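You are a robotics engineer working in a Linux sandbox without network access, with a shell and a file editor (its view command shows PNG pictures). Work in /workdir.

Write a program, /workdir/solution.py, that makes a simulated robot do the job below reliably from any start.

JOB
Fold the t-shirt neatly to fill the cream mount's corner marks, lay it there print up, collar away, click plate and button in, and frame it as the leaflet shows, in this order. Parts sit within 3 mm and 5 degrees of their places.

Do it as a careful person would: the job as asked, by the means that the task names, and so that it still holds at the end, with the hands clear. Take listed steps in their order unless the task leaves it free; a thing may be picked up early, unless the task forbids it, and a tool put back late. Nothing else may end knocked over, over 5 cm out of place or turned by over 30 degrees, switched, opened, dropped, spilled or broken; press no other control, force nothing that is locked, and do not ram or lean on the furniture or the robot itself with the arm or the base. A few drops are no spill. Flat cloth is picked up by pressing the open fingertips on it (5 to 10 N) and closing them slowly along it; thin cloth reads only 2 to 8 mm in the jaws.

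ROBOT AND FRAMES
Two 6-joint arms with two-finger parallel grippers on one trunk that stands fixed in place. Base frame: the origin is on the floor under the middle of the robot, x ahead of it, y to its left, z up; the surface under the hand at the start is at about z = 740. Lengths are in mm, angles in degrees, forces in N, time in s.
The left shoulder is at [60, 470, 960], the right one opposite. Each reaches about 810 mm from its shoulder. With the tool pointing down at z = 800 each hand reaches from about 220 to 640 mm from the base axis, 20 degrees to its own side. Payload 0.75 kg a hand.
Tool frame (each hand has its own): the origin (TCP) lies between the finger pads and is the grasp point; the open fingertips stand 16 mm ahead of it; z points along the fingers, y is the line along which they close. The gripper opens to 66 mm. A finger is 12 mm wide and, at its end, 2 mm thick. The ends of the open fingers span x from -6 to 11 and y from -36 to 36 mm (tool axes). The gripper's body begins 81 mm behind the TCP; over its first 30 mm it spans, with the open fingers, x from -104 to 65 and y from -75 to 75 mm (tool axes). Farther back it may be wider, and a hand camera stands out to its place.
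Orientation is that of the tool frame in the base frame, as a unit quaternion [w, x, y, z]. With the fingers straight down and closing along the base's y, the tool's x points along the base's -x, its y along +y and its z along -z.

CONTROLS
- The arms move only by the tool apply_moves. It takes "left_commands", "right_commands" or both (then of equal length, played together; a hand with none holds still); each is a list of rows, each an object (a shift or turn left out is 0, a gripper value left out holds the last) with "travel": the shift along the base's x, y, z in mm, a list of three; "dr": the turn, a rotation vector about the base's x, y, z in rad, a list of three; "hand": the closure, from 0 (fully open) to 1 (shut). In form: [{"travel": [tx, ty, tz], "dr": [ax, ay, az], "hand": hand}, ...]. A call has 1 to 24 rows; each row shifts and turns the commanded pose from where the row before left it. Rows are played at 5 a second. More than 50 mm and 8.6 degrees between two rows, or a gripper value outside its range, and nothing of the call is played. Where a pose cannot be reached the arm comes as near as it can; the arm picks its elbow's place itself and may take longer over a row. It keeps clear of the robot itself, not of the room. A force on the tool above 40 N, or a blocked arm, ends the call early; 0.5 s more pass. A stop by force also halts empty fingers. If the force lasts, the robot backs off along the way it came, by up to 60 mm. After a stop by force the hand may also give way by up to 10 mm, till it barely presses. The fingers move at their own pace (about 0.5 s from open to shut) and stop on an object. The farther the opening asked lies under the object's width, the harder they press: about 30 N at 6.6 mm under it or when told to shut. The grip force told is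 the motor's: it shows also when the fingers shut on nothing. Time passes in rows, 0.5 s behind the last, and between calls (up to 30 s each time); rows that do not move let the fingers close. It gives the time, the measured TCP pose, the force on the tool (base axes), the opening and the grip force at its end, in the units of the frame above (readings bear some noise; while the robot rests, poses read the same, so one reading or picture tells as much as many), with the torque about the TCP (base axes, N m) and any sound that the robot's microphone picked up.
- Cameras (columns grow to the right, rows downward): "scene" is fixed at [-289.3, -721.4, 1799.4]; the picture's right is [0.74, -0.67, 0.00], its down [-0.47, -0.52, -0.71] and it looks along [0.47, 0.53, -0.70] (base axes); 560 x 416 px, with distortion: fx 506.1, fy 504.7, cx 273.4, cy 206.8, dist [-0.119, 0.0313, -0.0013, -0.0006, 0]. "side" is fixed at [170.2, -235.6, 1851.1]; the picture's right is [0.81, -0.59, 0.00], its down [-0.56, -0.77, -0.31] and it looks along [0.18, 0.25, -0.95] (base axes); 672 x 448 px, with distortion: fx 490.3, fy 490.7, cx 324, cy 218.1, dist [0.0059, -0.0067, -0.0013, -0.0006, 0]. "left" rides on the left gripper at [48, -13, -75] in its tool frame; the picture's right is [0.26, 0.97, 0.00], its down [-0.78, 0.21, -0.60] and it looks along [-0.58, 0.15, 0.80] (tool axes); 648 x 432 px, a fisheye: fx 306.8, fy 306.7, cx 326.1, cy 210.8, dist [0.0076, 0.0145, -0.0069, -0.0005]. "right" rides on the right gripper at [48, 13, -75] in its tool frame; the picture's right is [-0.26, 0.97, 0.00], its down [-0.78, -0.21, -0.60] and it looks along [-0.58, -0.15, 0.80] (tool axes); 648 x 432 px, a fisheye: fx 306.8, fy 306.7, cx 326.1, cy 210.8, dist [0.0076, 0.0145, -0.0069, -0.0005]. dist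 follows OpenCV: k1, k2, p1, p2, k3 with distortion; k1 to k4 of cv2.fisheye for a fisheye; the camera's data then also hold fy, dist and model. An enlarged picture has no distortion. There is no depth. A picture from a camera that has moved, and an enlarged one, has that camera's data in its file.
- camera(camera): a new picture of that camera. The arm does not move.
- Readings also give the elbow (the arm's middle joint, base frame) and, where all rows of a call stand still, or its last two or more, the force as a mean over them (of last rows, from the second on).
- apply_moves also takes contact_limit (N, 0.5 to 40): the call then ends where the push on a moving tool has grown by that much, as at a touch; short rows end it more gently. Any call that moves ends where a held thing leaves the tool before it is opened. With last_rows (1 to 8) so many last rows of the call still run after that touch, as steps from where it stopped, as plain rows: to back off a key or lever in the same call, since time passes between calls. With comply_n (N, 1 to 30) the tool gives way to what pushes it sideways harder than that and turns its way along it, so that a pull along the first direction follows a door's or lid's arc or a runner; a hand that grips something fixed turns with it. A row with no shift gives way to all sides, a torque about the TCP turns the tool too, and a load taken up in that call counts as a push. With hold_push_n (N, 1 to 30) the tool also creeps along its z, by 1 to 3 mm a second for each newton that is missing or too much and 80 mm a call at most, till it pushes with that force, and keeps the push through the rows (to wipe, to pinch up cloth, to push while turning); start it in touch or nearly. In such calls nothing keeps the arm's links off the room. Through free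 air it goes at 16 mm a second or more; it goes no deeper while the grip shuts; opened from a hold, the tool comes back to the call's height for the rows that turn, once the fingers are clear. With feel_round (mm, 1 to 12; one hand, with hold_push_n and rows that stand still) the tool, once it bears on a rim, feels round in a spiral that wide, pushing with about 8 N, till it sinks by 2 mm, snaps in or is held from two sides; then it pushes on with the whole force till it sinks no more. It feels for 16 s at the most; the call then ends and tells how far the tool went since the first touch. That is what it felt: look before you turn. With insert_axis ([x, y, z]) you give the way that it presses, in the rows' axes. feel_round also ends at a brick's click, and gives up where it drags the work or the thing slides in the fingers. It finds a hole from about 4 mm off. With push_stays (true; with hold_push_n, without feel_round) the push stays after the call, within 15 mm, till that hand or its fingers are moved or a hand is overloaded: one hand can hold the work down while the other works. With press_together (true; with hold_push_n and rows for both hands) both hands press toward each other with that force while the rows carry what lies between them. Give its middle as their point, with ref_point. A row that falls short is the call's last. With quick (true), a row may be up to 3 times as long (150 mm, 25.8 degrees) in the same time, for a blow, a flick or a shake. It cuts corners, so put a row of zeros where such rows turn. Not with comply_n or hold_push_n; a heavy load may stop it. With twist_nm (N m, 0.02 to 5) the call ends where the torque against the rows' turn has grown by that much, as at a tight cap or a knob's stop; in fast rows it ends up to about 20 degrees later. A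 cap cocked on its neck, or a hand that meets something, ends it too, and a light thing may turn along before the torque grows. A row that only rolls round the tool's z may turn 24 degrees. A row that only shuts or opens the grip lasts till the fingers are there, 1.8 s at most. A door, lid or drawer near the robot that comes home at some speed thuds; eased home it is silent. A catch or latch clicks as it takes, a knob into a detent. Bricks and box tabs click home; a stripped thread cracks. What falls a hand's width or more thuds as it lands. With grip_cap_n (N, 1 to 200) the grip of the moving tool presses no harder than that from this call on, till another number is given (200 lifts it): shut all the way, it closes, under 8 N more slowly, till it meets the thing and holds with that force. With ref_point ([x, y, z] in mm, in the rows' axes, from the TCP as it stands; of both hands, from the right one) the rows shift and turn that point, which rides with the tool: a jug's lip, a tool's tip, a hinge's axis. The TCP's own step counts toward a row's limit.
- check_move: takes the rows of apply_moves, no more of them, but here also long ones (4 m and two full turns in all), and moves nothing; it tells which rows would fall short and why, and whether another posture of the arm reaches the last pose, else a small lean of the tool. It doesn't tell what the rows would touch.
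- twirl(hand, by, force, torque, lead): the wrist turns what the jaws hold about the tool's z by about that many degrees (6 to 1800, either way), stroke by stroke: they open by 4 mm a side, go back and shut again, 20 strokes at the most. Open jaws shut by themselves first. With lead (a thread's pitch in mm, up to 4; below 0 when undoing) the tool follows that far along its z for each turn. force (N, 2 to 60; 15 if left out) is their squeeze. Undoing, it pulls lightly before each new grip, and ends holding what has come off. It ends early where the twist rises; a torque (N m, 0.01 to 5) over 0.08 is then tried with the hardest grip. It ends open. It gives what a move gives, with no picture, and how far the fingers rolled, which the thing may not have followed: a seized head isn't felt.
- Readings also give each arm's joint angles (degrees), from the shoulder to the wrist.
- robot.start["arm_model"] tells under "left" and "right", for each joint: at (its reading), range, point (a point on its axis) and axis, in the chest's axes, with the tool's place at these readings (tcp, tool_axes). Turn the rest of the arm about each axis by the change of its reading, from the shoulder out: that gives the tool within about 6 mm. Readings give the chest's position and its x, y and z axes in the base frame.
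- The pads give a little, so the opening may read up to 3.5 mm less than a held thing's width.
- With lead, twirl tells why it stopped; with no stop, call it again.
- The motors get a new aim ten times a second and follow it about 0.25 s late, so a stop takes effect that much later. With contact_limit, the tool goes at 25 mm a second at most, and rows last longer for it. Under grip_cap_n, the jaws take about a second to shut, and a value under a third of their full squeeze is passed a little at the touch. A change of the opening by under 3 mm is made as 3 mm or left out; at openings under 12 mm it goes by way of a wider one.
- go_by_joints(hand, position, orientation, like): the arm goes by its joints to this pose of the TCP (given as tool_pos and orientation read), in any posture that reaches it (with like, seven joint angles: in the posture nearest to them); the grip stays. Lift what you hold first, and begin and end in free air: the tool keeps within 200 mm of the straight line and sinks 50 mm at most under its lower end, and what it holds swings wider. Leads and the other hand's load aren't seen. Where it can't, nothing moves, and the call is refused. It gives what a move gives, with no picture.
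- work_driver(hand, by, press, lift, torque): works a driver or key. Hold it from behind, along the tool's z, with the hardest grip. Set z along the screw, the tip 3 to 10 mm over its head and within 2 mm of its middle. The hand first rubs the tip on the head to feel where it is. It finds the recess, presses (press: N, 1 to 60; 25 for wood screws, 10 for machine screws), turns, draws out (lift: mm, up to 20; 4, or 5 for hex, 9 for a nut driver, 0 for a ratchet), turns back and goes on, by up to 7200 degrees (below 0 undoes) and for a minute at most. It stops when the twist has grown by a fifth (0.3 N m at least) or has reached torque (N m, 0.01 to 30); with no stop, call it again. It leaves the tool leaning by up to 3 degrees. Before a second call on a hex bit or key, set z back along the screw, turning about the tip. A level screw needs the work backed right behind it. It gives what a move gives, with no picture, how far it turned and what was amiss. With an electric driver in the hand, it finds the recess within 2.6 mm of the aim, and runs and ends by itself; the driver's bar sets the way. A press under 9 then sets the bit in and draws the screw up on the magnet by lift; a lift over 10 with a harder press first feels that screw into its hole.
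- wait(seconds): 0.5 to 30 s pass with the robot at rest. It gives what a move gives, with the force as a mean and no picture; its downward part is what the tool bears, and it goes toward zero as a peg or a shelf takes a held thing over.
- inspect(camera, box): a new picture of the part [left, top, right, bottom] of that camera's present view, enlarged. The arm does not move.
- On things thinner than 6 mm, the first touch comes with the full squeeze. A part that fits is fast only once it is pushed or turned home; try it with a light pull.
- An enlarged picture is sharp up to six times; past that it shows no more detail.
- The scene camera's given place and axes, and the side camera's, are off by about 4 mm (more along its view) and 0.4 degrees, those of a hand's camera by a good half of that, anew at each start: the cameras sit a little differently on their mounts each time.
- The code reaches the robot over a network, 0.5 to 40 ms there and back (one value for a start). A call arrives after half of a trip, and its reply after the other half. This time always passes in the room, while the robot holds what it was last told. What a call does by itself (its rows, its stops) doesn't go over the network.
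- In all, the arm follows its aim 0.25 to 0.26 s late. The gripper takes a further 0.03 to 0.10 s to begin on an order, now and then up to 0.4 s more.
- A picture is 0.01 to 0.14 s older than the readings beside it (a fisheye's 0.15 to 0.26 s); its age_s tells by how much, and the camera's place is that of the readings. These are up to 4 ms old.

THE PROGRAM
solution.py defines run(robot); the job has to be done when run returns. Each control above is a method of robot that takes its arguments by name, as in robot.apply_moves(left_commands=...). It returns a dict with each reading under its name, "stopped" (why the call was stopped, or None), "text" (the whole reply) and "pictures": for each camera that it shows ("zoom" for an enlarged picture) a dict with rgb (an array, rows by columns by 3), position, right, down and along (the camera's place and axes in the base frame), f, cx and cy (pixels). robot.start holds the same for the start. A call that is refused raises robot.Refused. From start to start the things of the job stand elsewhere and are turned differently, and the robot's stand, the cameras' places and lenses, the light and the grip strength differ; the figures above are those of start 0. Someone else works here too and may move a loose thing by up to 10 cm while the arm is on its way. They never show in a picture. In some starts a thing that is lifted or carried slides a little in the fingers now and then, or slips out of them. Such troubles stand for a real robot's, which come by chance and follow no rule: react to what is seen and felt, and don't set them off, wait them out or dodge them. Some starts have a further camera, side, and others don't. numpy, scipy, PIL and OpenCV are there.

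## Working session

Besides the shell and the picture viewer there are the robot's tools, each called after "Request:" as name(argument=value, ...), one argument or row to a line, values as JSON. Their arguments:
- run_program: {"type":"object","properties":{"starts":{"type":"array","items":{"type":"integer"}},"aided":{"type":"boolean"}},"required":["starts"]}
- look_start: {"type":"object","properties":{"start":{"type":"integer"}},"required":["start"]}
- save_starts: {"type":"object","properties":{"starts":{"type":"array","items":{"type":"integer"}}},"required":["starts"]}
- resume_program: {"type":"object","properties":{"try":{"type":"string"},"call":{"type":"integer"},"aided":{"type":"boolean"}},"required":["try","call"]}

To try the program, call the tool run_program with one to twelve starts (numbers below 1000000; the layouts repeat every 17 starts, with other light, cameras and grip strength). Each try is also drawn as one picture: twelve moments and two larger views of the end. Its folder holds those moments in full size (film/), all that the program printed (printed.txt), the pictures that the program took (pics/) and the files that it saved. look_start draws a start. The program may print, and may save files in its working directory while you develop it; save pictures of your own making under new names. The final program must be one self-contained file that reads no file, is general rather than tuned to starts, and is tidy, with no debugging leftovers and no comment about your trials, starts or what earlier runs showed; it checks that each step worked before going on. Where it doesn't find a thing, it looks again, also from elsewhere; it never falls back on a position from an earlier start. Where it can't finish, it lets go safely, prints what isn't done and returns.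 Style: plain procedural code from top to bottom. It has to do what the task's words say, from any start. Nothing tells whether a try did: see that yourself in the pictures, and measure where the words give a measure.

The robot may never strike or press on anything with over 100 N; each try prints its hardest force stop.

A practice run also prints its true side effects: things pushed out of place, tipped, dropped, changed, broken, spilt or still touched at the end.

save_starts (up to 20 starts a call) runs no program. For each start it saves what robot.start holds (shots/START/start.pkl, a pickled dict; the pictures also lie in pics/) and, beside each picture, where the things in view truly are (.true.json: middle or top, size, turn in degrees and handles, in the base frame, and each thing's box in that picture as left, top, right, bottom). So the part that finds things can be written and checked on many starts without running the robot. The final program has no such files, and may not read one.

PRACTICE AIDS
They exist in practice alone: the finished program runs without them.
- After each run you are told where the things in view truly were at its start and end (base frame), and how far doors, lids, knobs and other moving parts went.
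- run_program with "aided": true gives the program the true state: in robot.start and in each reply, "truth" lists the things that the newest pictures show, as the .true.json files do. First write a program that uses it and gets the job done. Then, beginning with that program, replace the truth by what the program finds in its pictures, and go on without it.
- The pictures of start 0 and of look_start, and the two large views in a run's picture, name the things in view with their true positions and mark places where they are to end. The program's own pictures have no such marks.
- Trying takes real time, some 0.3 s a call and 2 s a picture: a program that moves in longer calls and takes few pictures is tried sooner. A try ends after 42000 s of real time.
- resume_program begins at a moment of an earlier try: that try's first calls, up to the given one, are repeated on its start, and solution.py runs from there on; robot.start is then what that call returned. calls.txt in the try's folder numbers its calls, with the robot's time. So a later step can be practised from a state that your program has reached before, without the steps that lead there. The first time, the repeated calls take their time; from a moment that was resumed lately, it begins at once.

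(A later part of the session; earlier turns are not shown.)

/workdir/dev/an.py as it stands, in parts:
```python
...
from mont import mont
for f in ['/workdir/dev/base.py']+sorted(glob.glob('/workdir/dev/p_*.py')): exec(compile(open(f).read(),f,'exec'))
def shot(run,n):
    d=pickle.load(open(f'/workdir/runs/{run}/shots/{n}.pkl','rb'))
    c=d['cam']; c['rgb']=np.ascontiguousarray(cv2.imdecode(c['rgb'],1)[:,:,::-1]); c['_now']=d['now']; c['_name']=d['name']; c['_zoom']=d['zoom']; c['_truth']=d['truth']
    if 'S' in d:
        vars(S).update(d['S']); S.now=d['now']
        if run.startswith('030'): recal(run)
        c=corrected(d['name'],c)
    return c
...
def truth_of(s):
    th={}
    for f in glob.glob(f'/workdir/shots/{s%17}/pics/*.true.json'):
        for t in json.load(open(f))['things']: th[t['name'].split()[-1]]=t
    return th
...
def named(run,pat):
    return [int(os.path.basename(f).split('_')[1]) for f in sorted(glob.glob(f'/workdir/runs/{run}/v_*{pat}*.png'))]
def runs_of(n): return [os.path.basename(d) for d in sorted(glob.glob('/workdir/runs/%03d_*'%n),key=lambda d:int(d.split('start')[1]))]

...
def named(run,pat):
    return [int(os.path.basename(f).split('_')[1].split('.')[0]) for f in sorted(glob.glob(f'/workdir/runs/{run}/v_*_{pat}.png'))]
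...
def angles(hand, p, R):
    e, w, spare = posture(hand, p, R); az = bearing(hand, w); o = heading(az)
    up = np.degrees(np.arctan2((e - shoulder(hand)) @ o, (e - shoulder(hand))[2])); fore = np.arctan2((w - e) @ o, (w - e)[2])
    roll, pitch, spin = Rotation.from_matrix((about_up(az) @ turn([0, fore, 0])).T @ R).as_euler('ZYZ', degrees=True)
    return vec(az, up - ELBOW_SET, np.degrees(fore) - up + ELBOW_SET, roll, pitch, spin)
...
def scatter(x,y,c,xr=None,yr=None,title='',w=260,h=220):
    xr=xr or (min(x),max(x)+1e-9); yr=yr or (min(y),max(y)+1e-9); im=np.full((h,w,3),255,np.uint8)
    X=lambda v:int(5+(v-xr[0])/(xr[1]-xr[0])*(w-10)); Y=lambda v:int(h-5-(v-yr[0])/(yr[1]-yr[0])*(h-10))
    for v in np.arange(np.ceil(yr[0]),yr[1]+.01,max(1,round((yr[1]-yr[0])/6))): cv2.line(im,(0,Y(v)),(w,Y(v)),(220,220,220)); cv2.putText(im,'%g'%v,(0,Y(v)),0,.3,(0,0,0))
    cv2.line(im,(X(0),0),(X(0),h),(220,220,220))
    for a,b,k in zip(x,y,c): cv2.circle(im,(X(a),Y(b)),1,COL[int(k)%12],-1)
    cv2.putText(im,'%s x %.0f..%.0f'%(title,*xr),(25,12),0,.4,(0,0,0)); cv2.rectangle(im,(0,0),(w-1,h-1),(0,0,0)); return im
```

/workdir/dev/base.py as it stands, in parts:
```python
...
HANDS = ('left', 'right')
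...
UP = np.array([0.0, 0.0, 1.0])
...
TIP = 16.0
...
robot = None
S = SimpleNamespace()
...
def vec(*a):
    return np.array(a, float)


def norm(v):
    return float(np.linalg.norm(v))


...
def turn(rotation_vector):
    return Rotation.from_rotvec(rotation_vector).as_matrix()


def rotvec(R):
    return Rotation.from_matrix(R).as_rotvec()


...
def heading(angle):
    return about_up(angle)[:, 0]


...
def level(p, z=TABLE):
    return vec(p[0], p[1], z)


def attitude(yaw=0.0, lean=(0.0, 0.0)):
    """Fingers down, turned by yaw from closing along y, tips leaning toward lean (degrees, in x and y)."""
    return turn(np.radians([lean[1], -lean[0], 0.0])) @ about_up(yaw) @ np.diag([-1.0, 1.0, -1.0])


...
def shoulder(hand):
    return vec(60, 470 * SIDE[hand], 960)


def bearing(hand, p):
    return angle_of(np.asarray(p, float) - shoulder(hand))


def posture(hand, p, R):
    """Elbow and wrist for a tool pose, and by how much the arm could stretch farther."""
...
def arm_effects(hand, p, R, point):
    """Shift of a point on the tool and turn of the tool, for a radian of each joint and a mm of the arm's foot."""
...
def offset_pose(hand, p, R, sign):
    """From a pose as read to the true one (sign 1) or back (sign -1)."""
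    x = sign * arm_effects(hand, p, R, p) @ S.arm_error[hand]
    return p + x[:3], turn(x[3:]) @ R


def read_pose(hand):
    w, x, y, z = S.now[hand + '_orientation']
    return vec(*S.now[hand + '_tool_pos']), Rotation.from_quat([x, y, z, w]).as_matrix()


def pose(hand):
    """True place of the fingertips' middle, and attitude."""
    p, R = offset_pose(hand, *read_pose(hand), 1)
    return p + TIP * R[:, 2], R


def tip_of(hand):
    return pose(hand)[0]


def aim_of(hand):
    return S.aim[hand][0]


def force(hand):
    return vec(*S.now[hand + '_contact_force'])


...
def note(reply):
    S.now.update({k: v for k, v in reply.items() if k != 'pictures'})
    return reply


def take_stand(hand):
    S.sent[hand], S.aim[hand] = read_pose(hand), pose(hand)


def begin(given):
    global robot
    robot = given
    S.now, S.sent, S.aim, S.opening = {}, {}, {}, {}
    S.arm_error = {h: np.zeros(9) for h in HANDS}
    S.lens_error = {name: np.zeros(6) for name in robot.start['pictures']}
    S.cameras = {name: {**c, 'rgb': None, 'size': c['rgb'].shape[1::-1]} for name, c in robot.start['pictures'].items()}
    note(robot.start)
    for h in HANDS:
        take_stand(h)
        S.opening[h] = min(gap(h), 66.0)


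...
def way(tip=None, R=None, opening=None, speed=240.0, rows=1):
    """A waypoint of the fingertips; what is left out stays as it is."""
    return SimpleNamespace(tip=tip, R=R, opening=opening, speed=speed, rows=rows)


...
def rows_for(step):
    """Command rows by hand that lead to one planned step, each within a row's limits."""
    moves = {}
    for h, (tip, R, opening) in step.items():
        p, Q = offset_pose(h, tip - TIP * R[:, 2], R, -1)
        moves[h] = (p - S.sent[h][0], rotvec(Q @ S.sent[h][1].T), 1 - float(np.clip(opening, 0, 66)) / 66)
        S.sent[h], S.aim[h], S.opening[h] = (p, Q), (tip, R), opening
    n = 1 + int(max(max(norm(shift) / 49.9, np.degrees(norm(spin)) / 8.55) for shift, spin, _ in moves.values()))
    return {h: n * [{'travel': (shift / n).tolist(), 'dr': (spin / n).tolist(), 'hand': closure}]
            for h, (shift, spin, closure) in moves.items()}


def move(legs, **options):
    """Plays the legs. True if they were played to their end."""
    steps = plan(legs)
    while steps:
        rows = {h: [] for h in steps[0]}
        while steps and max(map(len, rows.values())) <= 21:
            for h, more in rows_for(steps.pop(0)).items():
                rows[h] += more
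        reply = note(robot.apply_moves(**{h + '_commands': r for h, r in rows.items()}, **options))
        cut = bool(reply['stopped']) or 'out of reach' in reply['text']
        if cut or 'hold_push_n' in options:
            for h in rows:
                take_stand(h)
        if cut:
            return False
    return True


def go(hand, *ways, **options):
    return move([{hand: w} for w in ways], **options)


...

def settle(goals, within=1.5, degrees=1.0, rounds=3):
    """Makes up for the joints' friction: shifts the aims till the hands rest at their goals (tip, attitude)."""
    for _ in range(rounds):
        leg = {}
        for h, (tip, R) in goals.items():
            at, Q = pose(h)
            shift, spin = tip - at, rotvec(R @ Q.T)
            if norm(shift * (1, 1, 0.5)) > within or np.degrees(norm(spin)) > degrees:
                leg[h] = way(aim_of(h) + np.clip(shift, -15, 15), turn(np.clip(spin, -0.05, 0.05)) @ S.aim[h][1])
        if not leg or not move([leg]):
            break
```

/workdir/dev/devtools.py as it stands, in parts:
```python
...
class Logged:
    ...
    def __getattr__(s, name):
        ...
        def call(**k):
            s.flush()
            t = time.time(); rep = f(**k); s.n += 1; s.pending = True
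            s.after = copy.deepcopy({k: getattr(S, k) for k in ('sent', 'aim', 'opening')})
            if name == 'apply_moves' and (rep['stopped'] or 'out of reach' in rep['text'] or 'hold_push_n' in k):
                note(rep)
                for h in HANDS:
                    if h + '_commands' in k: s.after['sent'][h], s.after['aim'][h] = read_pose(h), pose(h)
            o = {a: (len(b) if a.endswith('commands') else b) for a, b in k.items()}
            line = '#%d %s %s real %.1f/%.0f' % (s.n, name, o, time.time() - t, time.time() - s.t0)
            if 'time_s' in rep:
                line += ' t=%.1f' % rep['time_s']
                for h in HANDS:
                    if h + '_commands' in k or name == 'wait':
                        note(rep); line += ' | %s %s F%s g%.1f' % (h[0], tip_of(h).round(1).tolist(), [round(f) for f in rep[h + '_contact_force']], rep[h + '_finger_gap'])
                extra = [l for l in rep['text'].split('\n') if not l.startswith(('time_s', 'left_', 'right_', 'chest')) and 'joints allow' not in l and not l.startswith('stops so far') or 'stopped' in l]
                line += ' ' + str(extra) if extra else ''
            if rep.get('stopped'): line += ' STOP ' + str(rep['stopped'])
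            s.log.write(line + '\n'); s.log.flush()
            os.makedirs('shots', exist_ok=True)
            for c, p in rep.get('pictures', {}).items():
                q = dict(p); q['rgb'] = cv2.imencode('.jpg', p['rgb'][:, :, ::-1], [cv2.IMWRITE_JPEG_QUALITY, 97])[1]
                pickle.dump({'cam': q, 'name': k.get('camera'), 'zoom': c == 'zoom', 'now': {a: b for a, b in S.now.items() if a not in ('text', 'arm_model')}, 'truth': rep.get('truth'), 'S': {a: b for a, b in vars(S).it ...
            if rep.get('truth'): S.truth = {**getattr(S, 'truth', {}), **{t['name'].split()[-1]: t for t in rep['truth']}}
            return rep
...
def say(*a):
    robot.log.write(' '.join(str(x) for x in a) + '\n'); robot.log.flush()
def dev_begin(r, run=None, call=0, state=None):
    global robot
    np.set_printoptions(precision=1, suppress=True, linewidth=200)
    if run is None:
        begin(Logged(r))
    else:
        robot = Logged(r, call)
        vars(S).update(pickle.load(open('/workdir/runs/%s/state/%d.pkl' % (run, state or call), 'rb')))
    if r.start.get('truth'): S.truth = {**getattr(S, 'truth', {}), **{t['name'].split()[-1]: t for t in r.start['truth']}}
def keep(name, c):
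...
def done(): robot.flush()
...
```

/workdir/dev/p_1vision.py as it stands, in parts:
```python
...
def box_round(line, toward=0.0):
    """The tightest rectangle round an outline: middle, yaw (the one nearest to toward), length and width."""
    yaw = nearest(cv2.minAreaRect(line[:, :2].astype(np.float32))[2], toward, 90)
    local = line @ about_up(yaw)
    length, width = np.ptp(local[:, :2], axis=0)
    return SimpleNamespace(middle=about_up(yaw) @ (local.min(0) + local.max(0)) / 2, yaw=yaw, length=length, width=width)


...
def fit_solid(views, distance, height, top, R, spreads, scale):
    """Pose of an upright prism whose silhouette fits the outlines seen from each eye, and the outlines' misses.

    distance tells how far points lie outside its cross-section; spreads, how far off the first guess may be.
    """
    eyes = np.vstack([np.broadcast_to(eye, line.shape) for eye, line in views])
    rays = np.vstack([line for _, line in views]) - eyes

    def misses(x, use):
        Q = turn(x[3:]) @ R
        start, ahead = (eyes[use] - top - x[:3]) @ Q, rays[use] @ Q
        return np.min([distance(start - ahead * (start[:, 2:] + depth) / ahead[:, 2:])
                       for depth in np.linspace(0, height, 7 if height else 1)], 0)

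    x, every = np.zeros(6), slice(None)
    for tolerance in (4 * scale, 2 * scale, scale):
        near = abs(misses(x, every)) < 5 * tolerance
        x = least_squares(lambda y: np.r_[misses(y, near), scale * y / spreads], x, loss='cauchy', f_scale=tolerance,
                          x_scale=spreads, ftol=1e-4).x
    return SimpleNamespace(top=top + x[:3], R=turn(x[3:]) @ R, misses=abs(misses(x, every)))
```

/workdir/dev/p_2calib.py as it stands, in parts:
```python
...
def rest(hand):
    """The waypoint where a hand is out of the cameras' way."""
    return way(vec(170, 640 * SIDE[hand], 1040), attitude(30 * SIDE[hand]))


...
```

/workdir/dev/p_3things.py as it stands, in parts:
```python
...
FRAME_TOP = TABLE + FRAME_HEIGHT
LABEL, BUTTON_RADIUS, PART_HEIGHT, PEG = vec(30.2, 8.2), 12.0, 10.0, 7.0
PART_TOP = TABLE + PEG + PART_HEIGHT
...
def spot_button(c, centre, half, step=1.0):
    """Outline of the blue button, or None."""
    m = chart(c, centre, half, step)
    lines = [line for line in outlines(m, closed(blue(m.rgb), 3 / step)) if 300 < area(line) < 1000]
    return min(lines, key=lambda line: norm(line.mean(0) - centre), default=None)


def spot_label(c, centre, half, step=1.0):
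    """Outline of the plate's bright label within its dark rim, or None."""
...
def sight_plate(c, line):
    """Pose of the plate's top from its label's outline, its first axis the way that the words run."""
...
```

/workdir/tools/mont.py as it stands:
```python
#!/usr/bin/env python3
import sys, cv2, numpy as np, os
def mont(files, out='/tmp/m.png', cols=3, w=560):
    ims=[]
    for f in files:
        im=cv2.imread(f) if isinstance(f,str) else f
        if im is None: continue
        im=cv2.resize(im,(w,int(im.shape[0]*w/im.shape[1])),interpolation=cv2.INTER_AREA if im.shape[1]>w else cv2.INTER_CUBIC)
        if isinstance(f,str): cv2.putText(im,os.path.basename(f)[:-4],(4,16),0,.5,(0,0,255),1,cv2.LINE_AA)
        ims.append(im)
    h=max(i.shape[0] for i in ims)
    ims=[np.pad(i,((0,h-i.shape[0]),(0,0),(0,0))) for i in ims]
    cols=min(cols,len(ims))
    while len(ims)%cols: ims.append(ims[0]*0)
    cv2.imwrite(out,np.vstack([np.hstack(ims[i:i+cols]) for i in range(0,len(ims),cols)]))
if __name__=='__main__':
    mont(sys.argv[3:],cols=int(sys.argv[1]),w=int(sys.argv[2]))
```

View /tmp/m1.png

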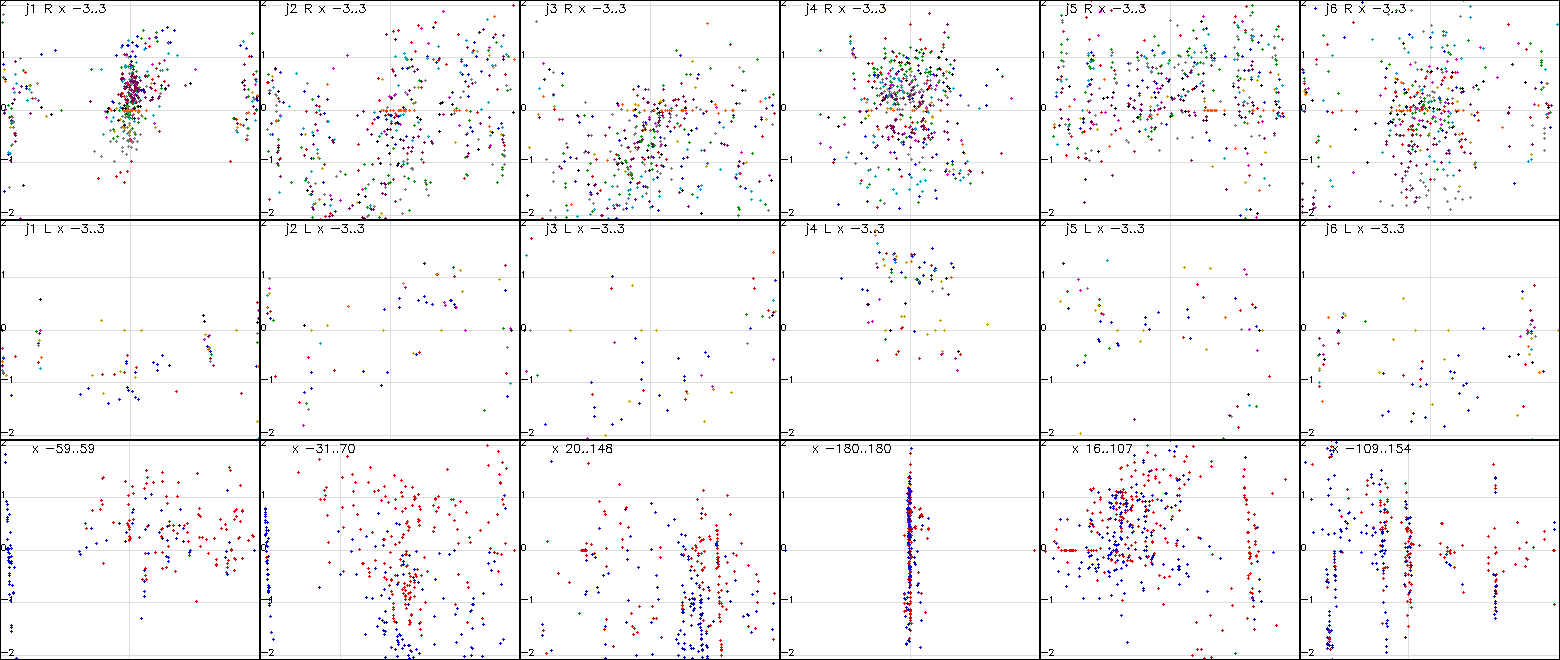

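```bash
cd /workdir; cat > /tmp/t.py <<'E'
exec(open('/workdir/dev/an.py').read())
import re
np.set_printoptions(precision=2)
rows=[]
for k,run in enumerate(runs_of(31)):
    prev={}
    for line in open(f'runs/{run}/log.txt'):
        m=re.match(r'#(\d+) apply_moves (\{.*?\})',line)
        if not m: continue
        n=int(m[1]); 
        try: st=pickle.load(open(f'runs/{run}/state/{n}.pkl','rb'))
        except: continue
        vars(S).update(st)
        for h in HANDS:
            if h+'_commands' not in m[2]: continue
            p,R=read_pose(h); q=angles(h,p,R); qc=angles(h,*S.sent[h]); J=arm_effects(h,p,R,p)[:,:6]
            tau=J.T@np.r_[force(h)/1000,S.now[h+'_ft_torque']]
            ok='hold_push' not in line and 'STOP' not in line and q[4]>15 and 'reach' not in line
            if h in prev and ok and prev[h][3] and tip_of(h)[2]>758: rows.append((k,h=='right',*(q-prev[h][0]),*(qc-q-prev[h][1]),*q,*tau,*(tau-prev[h][2]),norm(p-prev[h][4])))
            prev[h]=q,qc-q,tau,ok,p
A=np.array(rows); ims=[]
sm=A[:,32]<80
for j in range(6):
    ims.append(scatter(A[sm,8+j],A[sm,26+j],A[sm,0],(-2,2),(-5,5) if j<3 else (-1,1),'j%d dtau(de)'%(j+1)))
    x,y=A[sm,8+j],A[sm,26+j]; print(j+1,'k',(x@y/(x@x)).round(2),'resid deg',np.median(abs(x-y*(x@x)/(x@y))).round(3))
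for j in range(6):
    d=A[:,2+j]; x=np.sign(d)*np.log10(1+abs(d)*10); ims.append(scatter(x,A[:,20+j],A[:,0],(-3,3),(-4,4) if j<3 else (-1,1),'j%d tau(dq)'%(j+1)))
for j in range(6):
    d=A[:,2+j]; sel=abs(d)>.2; ims.append(scatter(A[sel,14+j],A[sel,20+j],d[sel]>0,None,(-4,4) if j<3 else (-1,1),'tau(q)'))
mont(ims,cols=6,w=260,out='/tmp/m1.png')
E
python3 /tmp/t.py
```

```text
1 k -0.56 resid deg 0.461
2 k -0.97 resid deg 0.808
3 k -1.31 resid deg 0.809
4 k -0.24 resid deg 0.488
5 k 0.41 resid deg 1.419
6 k -0.07 resid deg 0.701
```

View /tmp/m1.png

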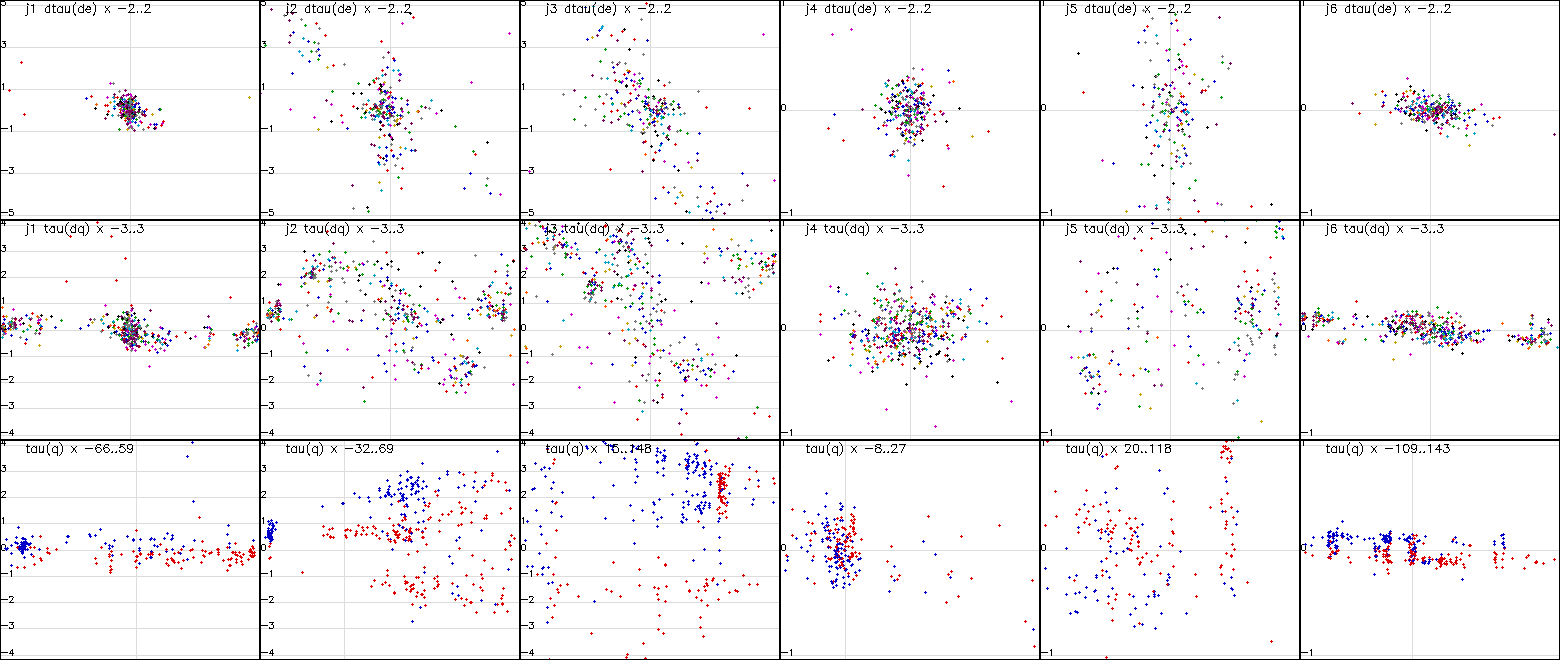

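```bash
cd /workdir; cat > /tmp/e.py <<'E'
def run(r):
    dev_begin(r); rec=[]; h='right'
    def take(tag): rec.append((tag,copy.deepcopy(S.sent[h]),read_pose(h),force(h),vec(*S.now[h+'_ft_torque'])))
    go('left',rest('left'))
    R=attitude(20); p=vec(380,-350,880); x,y,z,w=Rotation.from_matrix(R).as_quat()
    rep=note(robot.go_by_joints(hand=h,position=p.tolist(),orientation=[w,x,y,z])); say(rep['text'][-300:])
    S.sent[h]=(p,R); S.aim[h]=(p+TIP*R[:,2],R); take('joints')
    for P in (vec(330,-300,830),vec(600,-270,830),vec(440,-520,830),vec(430,-100,830)):
        go(h,way(P,R)); take('arrive'); go(h,way(rows=4)); take('wait')
        o=heading(bearing(h,P))
        for tag,d in (('z',-UP),('r',o),('t',np.cross(UP,o))):
            for s in (5,10,15,25,20,15,10,5,0,-10,0):
                go(h,way(P+s*d)); take(tag)
        for s in (1,2,3,4,3,2,1,0): go(h,way(P,attitude(20+s,s*o))); take('a')
    pickle.dump(rec,open('rec.pkl','wb')); done()
E
tools/b < /tmp/e.py
```

```text
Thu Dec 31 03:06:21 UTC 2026
```

Request:
run_program(
  starts=[225,229],
  aided=true,
)

```text
start 225: the program ran to its end; ended at 139 s after 174 calls; force stops 0; side effects: none; picture: runs/032_start225/film.png
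truly, at the start (base frame, mm): yellow baby t-shirt middle [513.0, -127.0, 763.0], its own corners (two of the hem, then the upper outer ends) [[569.0, -176.0, 775.0], [417.0, -178.0, 742.0], [499.0, -32.0, 741.0], [588.0, -159.0, 767.0]], the middle of its top edge [579.0, -172.0, 742.0], 25% lying open; open box frame middle [529.0, 120.0, 764.0], turned 92.0 degrees; keepsake plate middle [473.0, -260.0, 748.0], turned -100.0 degrees; keepsake button middle [317.0, -188.0, 748.0], turned -140.0 degrees; peg holder middle [333.0, -453.0, 744.0], turned -90.0 degrees
truly, at the end (base frame, mm): yellow baby t-shirt middle [513.0, -127.0, 763.0], its own corners (two of the hem, then the upper outer ends) [[569.0, -176.0, 775.0], [417.0, -178.0, 742.0], [499.0, -32.0, 741.0], [588.0, -159.0, 767.0]], the middle of its top edge [579.0, -172.0, 742.0], 25% lying open; open box frame middle [529.0, 120.0, 764.0], turned 92.0 degrees; keepsake plate middle [473.0, -260.0, 748.0], turned -100.0 degrees; keepsake button middle [317.0, -188.0, 748.0], turned -140.0 degrees; peg holder middle [333.0, -453.0, 744.0], turned -90.0 degrees; leaflet middle [793.0, -271.0, 873.0], turned -79.0 degrees

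start 229: the program ran to its end; ended at 141 s after 174 calls; force stops 0; side effects: none; picture: runs/032_start229/film.png
truly, at the start (base frame, mm): yellow baby t-shirt middle [471.0, -216.0, 763.0], its own corners (two of the hem, then the upper outer ends) [[535.0, -253.0, 774.0], [386.0, -289.0, 745.0], [438.0, -122.0, 741.0], [553.0, -231.0, 767.0]], the middle of its top edge [545.0, -250.0, 742.0], 26% lying open; open box frame middle [428.0, 134.0, 764.0], turned 101.0 degrees; keepsake plate middle [401.0, -323.0, 748.0], turned 39.0 degrees; keepsake button middle [318.0, -117.0, 748.0], turned 48.0 degrees; peg holder middle [283.0, -503.0, 744.0], turned -90.0 degrees; leaflet middle [739.0, -115.0, 873.0], turned -96.0 degrees
truly, at the end (base frame, mm): yellow baby t-shirt middle [471.0, -216.0, 763.0], its own corners (two of the hem, then the upper outer ends) [[535.0, -253.0, 774.0], [386.0, -289.0, 745.0], [438.0, -122.0, 741.0], [553.0, -231.0, 767.0]], the middle of its top edge [545.0, -250.0, 742.0], 26% lying open; open box frame middle [428.0, 134.0, 764.0], turned 101.0 degrees; keepsake plate middle [401.0, -323.0, 748.0], turned 39.0 degrees; keepsake button middle [318.0, -117.0, 748.0], turned 48.0 degrees; leaflet middle [739.0, -115.0, 873.0], turned -96.0 degrees; peg holder middle [283.0, -503.0, 744.0], turned -90.0 degrees
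```

```bash
cd /workdir; cat > /tmp/t.py <<'E'
exec(open('/workdir/dev/an.py').read())
np.set_printoptions(precision=2)
ims=[]
for k,run in enumerate(runs_of(32)):
    rec=pickle.load(open(f'runs/{run}/rec.pkl','rb'))
    Q=np.array([angles('right',*r[2]) for r in rec]); C=np.array([angles('right',*r[1]) for r in rec]); E=C-Q; D=np.diff(Q,axis=0,prepend=Q[:1])
    if k==0:
        for i in list(range(0,26)): print(rec[i][0].ljust(6),'dq',D[i].round(2),'e',E[i].round(2),(rec[i][2][0]-rec[i][1][0]).round(1))
    for j in range(6): ims.append(scatter(np.sign(D[:,j])*np.log10(1+abs(D[:,j])*30),E[:,j],(np.arange(len(rec))-1)//43,(-3,3),(-2,2),'j%d'%(j+1)))
mont(ims,cols=6,w=260,out='/tmp/m1.png')
E
python3 /tmp/t.py; sed -n 2,4p runs/032_start225/log.txt | cut -c1-400
```

```text
joints dq [0. 0. 0. 0. 0. 0.] e [-0.52 -0.33  0.18  0.17 -0.34 -0.69] [-1.4  2.3 -1.2]
arrive dq [10.88  0.47  7.17  0.19 -7.77 10.54] e [ 0.23 -0.09  0.34 -0.03 -0.61  0.4 ] [ 0.7 -1.   0.8]
wait   dq [-0.01  0.06  0.17  0.   -0.23  0.1 ] e [ 0.24 -0.15  0.17 -0.03 -0.38  0.3 ] [ 0.3 -1.3 -0.2]
z      dq [-0.01  0.67  0.25  0.   -0.92 -0.01] e [ 0.25 -0.12  0.2  -0.03 -0.44  0.31] [ 0.4 -1.3  0.1]
z      dq [ 0.01  0.59  0.48  0.09 -1.22 -0.17] e [ 0.24  0.   -0.01 -0.12 -0.21  0.47] [-0.1 -1.3  0. ]
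z      dq [-0.06  0.9   0.21  0.12 -0.9  -0.03] e [ 0.3  -0.17  0.04 -0.24 -0.29  0.51] [-0.4 -1.5 -0.8]
z      dq [ 0.    1.38  0.47  0.01 -1.85 -0.01] e [ 0.29 -0.05  0.02 -0.25 -0.4   0.52] [-0.6 -1.6 -0.2]
z      dq [ 0.05  0.02  0.1  -0.16  0.55  0.16] e [ 0.25 -0.82 -0.3  -0.1   0.03  0.35] [-2.8 -3.1 -5.6]
z      dq [ 0.05 -0.39  0.03 -0.    0.97 -0.07] e [ 0.2  -1.18 -0.56 -0.1   0.04  0.42] [-5.2 -4.3 -8.5]
z      dq [-0.13 -0.81 -0.06  0.12  1.08 -0.1 ] e [ 0.33 -1.11 -0.75 -0.21 -0.05  0.52] [-6.2 -5.4 -8.8]
z      dq [ 0.09 -0.66 -0.14 -0.09  0.95  0.15] e [ 0.24 -1.16 -0.88 -0.12 -0.02  0.37] [-7.  -5.6 -9.6]
z      dq [ 0.02 -0.69 -0.35 -0.    1.04  0.02] e [ 0.23 -1.18 -0.82 -0.12 -0.07  0.35] [-6.7 -5.3 -9.5]
z      dq [-0.02 -1.31 -0.56 -0.    1.87 -0.01] e [ 0.25 -1.22 -0.88 -0.12  0.04  0.36] [ -6.5  -5.3 -10.1]
z      dq [-0.01  0.18  0.04  0.03 -1.72 -0.14] e [ 0.26 -0.04 -0.3  -0.15 -0.23  0.51] [-2.  -2.5 -1.4]
r      dq [ 0.01  0.84 -0.31 -0.06 -0.03  0.05] e [ 0.25 -0.13 -1.09 -0.09  0.14  0.46] [-5.7 -5.  -4.9]
r      dq [ 0.06  0.82 -1.25  0.    0.42  0.06] e [ 0.18 -0.21 -0.95 -0.09  0.07  0.39] [-5.4 -4.3 -4.8]
r      dq [-0.03  0.61 -0.89 -0.    0.28 -0.03] e [ 0.21 -0.07 -1.17 -0.09  0.16  0.42] [-6.1 -5.  -4.9]
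r      dq [ 0.03  1.62 -2.35 -0.    0.74  0.04] e [ 0.18 -0.2  -1.06 -0.09  0.17  0.38] [-5.7 -4.5 -5.3]
r      dq [-0.03  0.    0.07  0.08 -0.22 -0.08] e [ 0.2  -0.94 -0.01 -0.17  0.02  0.47] [-1.2 -1.7 -5.6]
r      dq [ 0.01 -0.31  0.95 -0.05 -0.13  0.16] e [ 0.19 -1.38  0.16 -0.12 -0.23  0.31] [-1.7 -2.  -7.4]
r      dq [-0.01 -0.79  1.05  0.   -0.26 -0.01] e [ 0.19 -1.34  0.22 -0.12 -0.33  0.31] [-1.6 -1.9 -6.8]
r      dq [ 0.03 -0.58  0.96  0.   -0.38  0.03] e [ 0.16 -1.5   0.36 -0.12 -0.3   0.28] [-1.  -1.4 -7.1]
r      dq [-0.01 -1.08  1.22 -0.06 -0.24  0.03] e [ 0.17 -1.17  0.23 -0.06 -0.4   0.25] [-1.4 -1.8 -5.6]
r      dq [ 0.   -1.54  2.42  0.   -0.88  0.  ] e [ 0.17 -1.14 -0.02 -0.07 -0.18  0.25] [-2.2 -2.3 -6.2]
r      dq [-0.08  0.62 -1.18  0.17  0.26 -0.31] e [ 0.25 -0.26 -1.   -0.23  0.22  0.56] [-5.4 -4.3 -5.2]
t      dq [ 0.61 -0.   -0.08 -0.13  0.12  0.81] e [ 0.54 -0.25 -0.93 -0.11  0.1   0.65] [-4.2 -5.9 -4.9]
#2 go_by_joints {'hand': 'right', 'position': [380.0, -350.0, 880.0], 'orientation': [np.float64(0.0), np.float64(-0.17364817766693033), np.float64(0.9848077530122081), np.float64(0.0)]} real 4.4/9 t=3.3
rce: [2.0, 1.8, 4.4]
right_ft_torque: [0.0, 0.1, -0.15]
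```

View /tmp/m1.png

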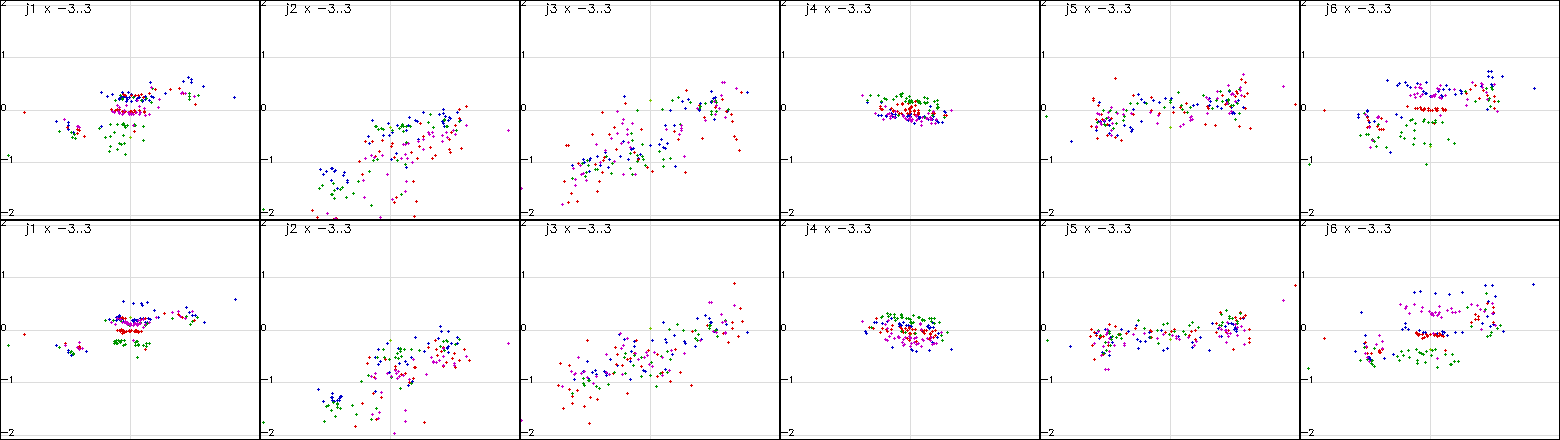

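```bash
cd /workdir; cat > /tmp/t.py <<'E'
exec(open('/workdir/dev/an.py').read())
np.set_printoptions(precision=2)
for k,run in enumerate(runs_of(32)):
    rec=pickle.load(open(f'runs/{run}/rec.pkl','rb'))
    Q=np.array([angles('right',*r[2]) for r in rec]); C=np.array([angles('right',*r[1]) for r in rec]); E=C-Q; D=np.diff(Q,axis=0,prepend=Q[:1]); g=(np.arange(len(rec))-1)//43
    for i in range(4):
        p,R=rec[2+43*i][2]; e,w,_=posture('right',p,R); o=heading(bearing('right',w))
        print(run[-3:],'wrist r %3.0f elbow r %4.0f'%((w-shoulder('right'))@o,(e-shoulder('right'))@o),*['| %5.2f ±%.2f'%((lambda a,b:((a+b)/2,(a-b)/2))(*[np.median(E[(g==i)&(s*D[:,j]>0.3),j]) for s in (1,-1)])) for j in (0,1,2,4,5)])
E
python3 /tmp/t.py 2>/dev/null
```

```text
225 wrist r 320 elbow r  100 |  0.12 ±0.41 | -0.67 ±0.52 | -0.42 ±0.56 | -0.11 ±0.15 |  0.22 ±0.33
225 wrist r 577 elbow r  280 | -0.03 ±0.35 | -1.35 ±0.82 | -0.66 ±0.55 |  0.01 ±0.19 | -0.03 ±0.28
225 wrist r 387 elbow r  154 | -0.12 ±0.38 | -0.92 ±0.61 | -0.53 ±0.60 |  0.02 ±0.14 | -0.16 ±0.36
225 wrist r 522 elbow r  243 | -0.00 ±0.31 | -1.31 ±0.86 | -0.56 ±0.66 |  0.08 ±0.22 |  0.17 ±0.31
229 wrist r 318 elbow r   99 | -0.06 ±0.36 | -0.77 ±0.53 | -0.38 ±0.43 | -0.03 ±0.12 | -0.10 ±0.41
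229 wrist r 575 elbow r  279 | -0.04 ±0.29 | -1.42 ±0.95 | -0.61 ±0.67 |  0.03 ±0.16 | -0.07 ±0.33
229 wrist r 386 elbow r  154 | -0.10 ±0.32 | -0.86 ±0.61 | -0.52 ±0.51 |  0.03 ±0.16 | -0.27 ±0.32
229 wrist r 522 elbow r  243 | -0.02 ±0.32 | -1.44 ±0.85 | -0.34 ±0.49 | -0.14 ±0.13 |  0.01 ±0.35
```

```bash
cd /workdir; python3 - <<'E'
s=open('dev/base.py').read()
s=s.replace('''def take_stand(hand):
    S.sent[hand], S.aim[hand] = read_pose(hand), pose(hand)
''','''def command_for(hand, p, R):
    """The pose to command so that the arm comes to read p, R: it leads by the joints' sag and by their friction."""
    J = arm_effects(hand, p, R, p)[:, :6]
    before, Q = S.reading[hand]
    weights = np.repeat([1, 200], 3)
    turned = np.linalg.lstsq(J * weights[:, None], np.r_[p - before, rotvec(R @ Q.T)] * weights, rcond=0.02)[0]
    S.sense[hand], S.reading[hand] = np.clip(S.sense[hand] + np.degrees(turned) / 0.12, -1, 1), (p, R)
    elbow, wrist, _ = posture(hand, p, R)
    reach, forearm = norm((wrist - shoulder(hand))[:2]), norm((wrist - elbow)[:2])
    sag, play = vec(0, -0.0024 * reach, -0.002 * forearm, 0, 0, 0), vec(0.28, 0.0013 * reach, 0.0019 * forearm, 0.06, 0.12, 0.28)
    lead = J @ np.radians(sag + play * S.sense[hand])
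    return p + lead[:3], turn(lead[3:]) @ R


def take_stand(hand, keep_aim=False):
    """Reckons the next rows from where the hand has got to."""
    S.reading[hand] = read_pose(hand)
    S.sent[hand] = command_for(hand, *read_pose(hand))
    if not keep_aim:
        S.aim[hand] = pose(hand)
''')
s=s.replace("S.now, S.sent, S.aim, S.opening = {}, {}, {}, {}\n","S.now, S.reading, S.sent, S.aim, S.opening = {}, {}, {}, {}, {}\n    S.sense = {h: np.zeros(6) for h in HANDS}\n")
s=s.replace("p, Q = offset_pose(h, tip - TIP * R[:, 2], R, -1)","p, Q = command_for(h, *offset_pose(h, tip - TIP * R[:, 2], R, -1))")
s=s.replace('''        if cut or 'hold_push_n' in options:
            for h in rows:
                take_stand(h)
''','''        for h in rows:
            take_stand(h, keep_aim=not cut and 'hold_push_n' not in options)
''')
s=s[:s.index('def settle')]+'''def settle(*hands, within=1.5, degrees=1.0, rounds=3):
    """Goes on toward their aims till the hands rest there."""
    for _ in range(rounds):
        off = [h for h in hands if norm((aim_of(h) - tip_of(h)) * (1, 1, 0.6)) > within
               or np.degrees(norm(rotvec(S.aim[h][1] @ pose(h)[1].T))) > degrees]
        if not off or not move([{h: way() for h in off}]):
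            break
'''
open('dev/base.py','w').write(s)
s=open('dev/devtools.py').read()
a=s.index("            s.after = copy"); b=s.index("            o = {a:")
s=s[:a]+'''            s.after = copy.deepcopy({k: getattr(S, k) for k in ('sent', 'aim', 'opening', 'sense', 'reading')})
            s.after['_fix'] = [(h, not (rep['stopped'] or 'out of reach' in rep['text'] or 'hold_push_n' in k)) for h in HANDS if h + '_commands' in k]
'''+s[b:]
s=s.replace('''    if r.start.get('truth'): S.truth''','''        for h, keep_aim in vars(S).pop('_fix'): take_stand(h, keep_aim)
    if r.start.get('truth'): S.truth''')
s=s.replace("' | %s %s F%s g%.1f' % (h[0], tip_of(h).round(1).tolist(),","' | %s %s e%s F%s g%.1f' % (h[0], tip_of(h).round().astype(int).tolist(), (tip_of(h) - aim_of(h)).round(1).tolist(),")
open('dev/devtools.py','w').write(s)
s=open('dev/p_1vision.py').read()
a=s.index("    x, every = np.zeros(6)")
s=s[:a]+'''    def softened(y, use, tolerance):
        off = misses(y, use)
        return np.r_[np.sign(off) * np.sqrt(np.log1p((off / tolerance) ** 2) * 30 / max(len(off), 1)) * tolerance / scale, y / spreads]

    x, every = np.zeros(6), slice(None)
    for tolerance in (4 * scale, 2 * scale, scale):
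        x = least_squares(softened, x, args=(abs(misses(x, every)) < 5 * tolerance, tolerance), x_scale=spreads, ftol=1e-4).x
    return SimpleNamespace(top=top + x[:3], R=turn(x[3:]) @ R, misses=abs(misses(x, every)))
'''
open('dev/p_1vision.py','w').write(s)
E
sed -i 's/vec(30.2, 8.2), 12.0/vec(30, 8), 12.0/' dev/p_3things.py
cat > /tmp/t.py <<'E'
exec(open('/workdir/dev/an.py').read())
np.set_printoptions(precision=2)
for run in runs_of(31):
    s=int(run.split('start')[1]); T=truth_of(s)
    if not named(run,'button'): continue
    out=[s]
    c=shot(run,named(run,'button')[0]); P=level(T['button']['centre'],756.5); l=spot_button(c,P,42,0.25)
    for H in (8,9,10):
        f=fit_solid([(c['position'],l[::3])],lambda q:np.hypot(q[:,0],q[:,1])-12,H,box_round(l).middle,np.eye(3),vec(5,5,5,.001,.001,.001),0.2); out+=[H,f.top-P,np.median(f.misses).round(2)]
    if named(run,'plate'):
        c=shot(run,named(run,'plate')[0]); P=level(T['plate']['centre'],756.5); l=spot_label(c,P,42,0.25); f=sight_plate(c,l); out+=['P',f.top-P]
    print(*out)
E
python3 /tmp/t.py
```

```text
221 8 [-1.08  0.77 -1.33] 0.08 9 [-0.59  1.31 -2.46] 0.08 10 [-0.06  1.92 -3.72] 0.09 P [0.34 1.07 0.19]
222 8 [ 3.54  1.25 -1.94] 0.1 9 [ 4.32  1.42 -3.17] 0.07 10 [ 5.16  1.59 -4.49] 0.08 P [ 5.28  0.53 -0.83]
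224 8 [-1.42  0.29 -3.28] 0.11 9 [-1.11  0.44 -3.87] 0.12 10 [-0.82  0.58 -4.42] 0.15 P [-1.88  0.13  0.87]
226 8 [-0.32 -4.1  -6.65] 0.2 9 [-0.23 -4.05 -6.83] 0.26 10 [-1.75 -4.64 -4.12] 0.2
227 8 [ 0.62 -0.97 -1.13] 0.07 9 [ 1.28 -0.49 -2.44] 0.08 10 [ 1.99  0.02 -3.83] 0.09 P [ 0.98 -1.14 -0.37]
231 8 [-1.58  1.92 -2.76] 0.11 9 [-1.01  2.25 -3.77] 0.08 10 [-0.38  2.62 -4.9 ] 0.06 P [-2.92  1.6  -0.88]
234 8 [-2.92  0.3   0.88] 0.08 9 [-2.41  0.87 -0.27] 0.06 10 [-1.91  1.46 -1.46] 0.07 P [-1.85  1.42 -0.68]
```

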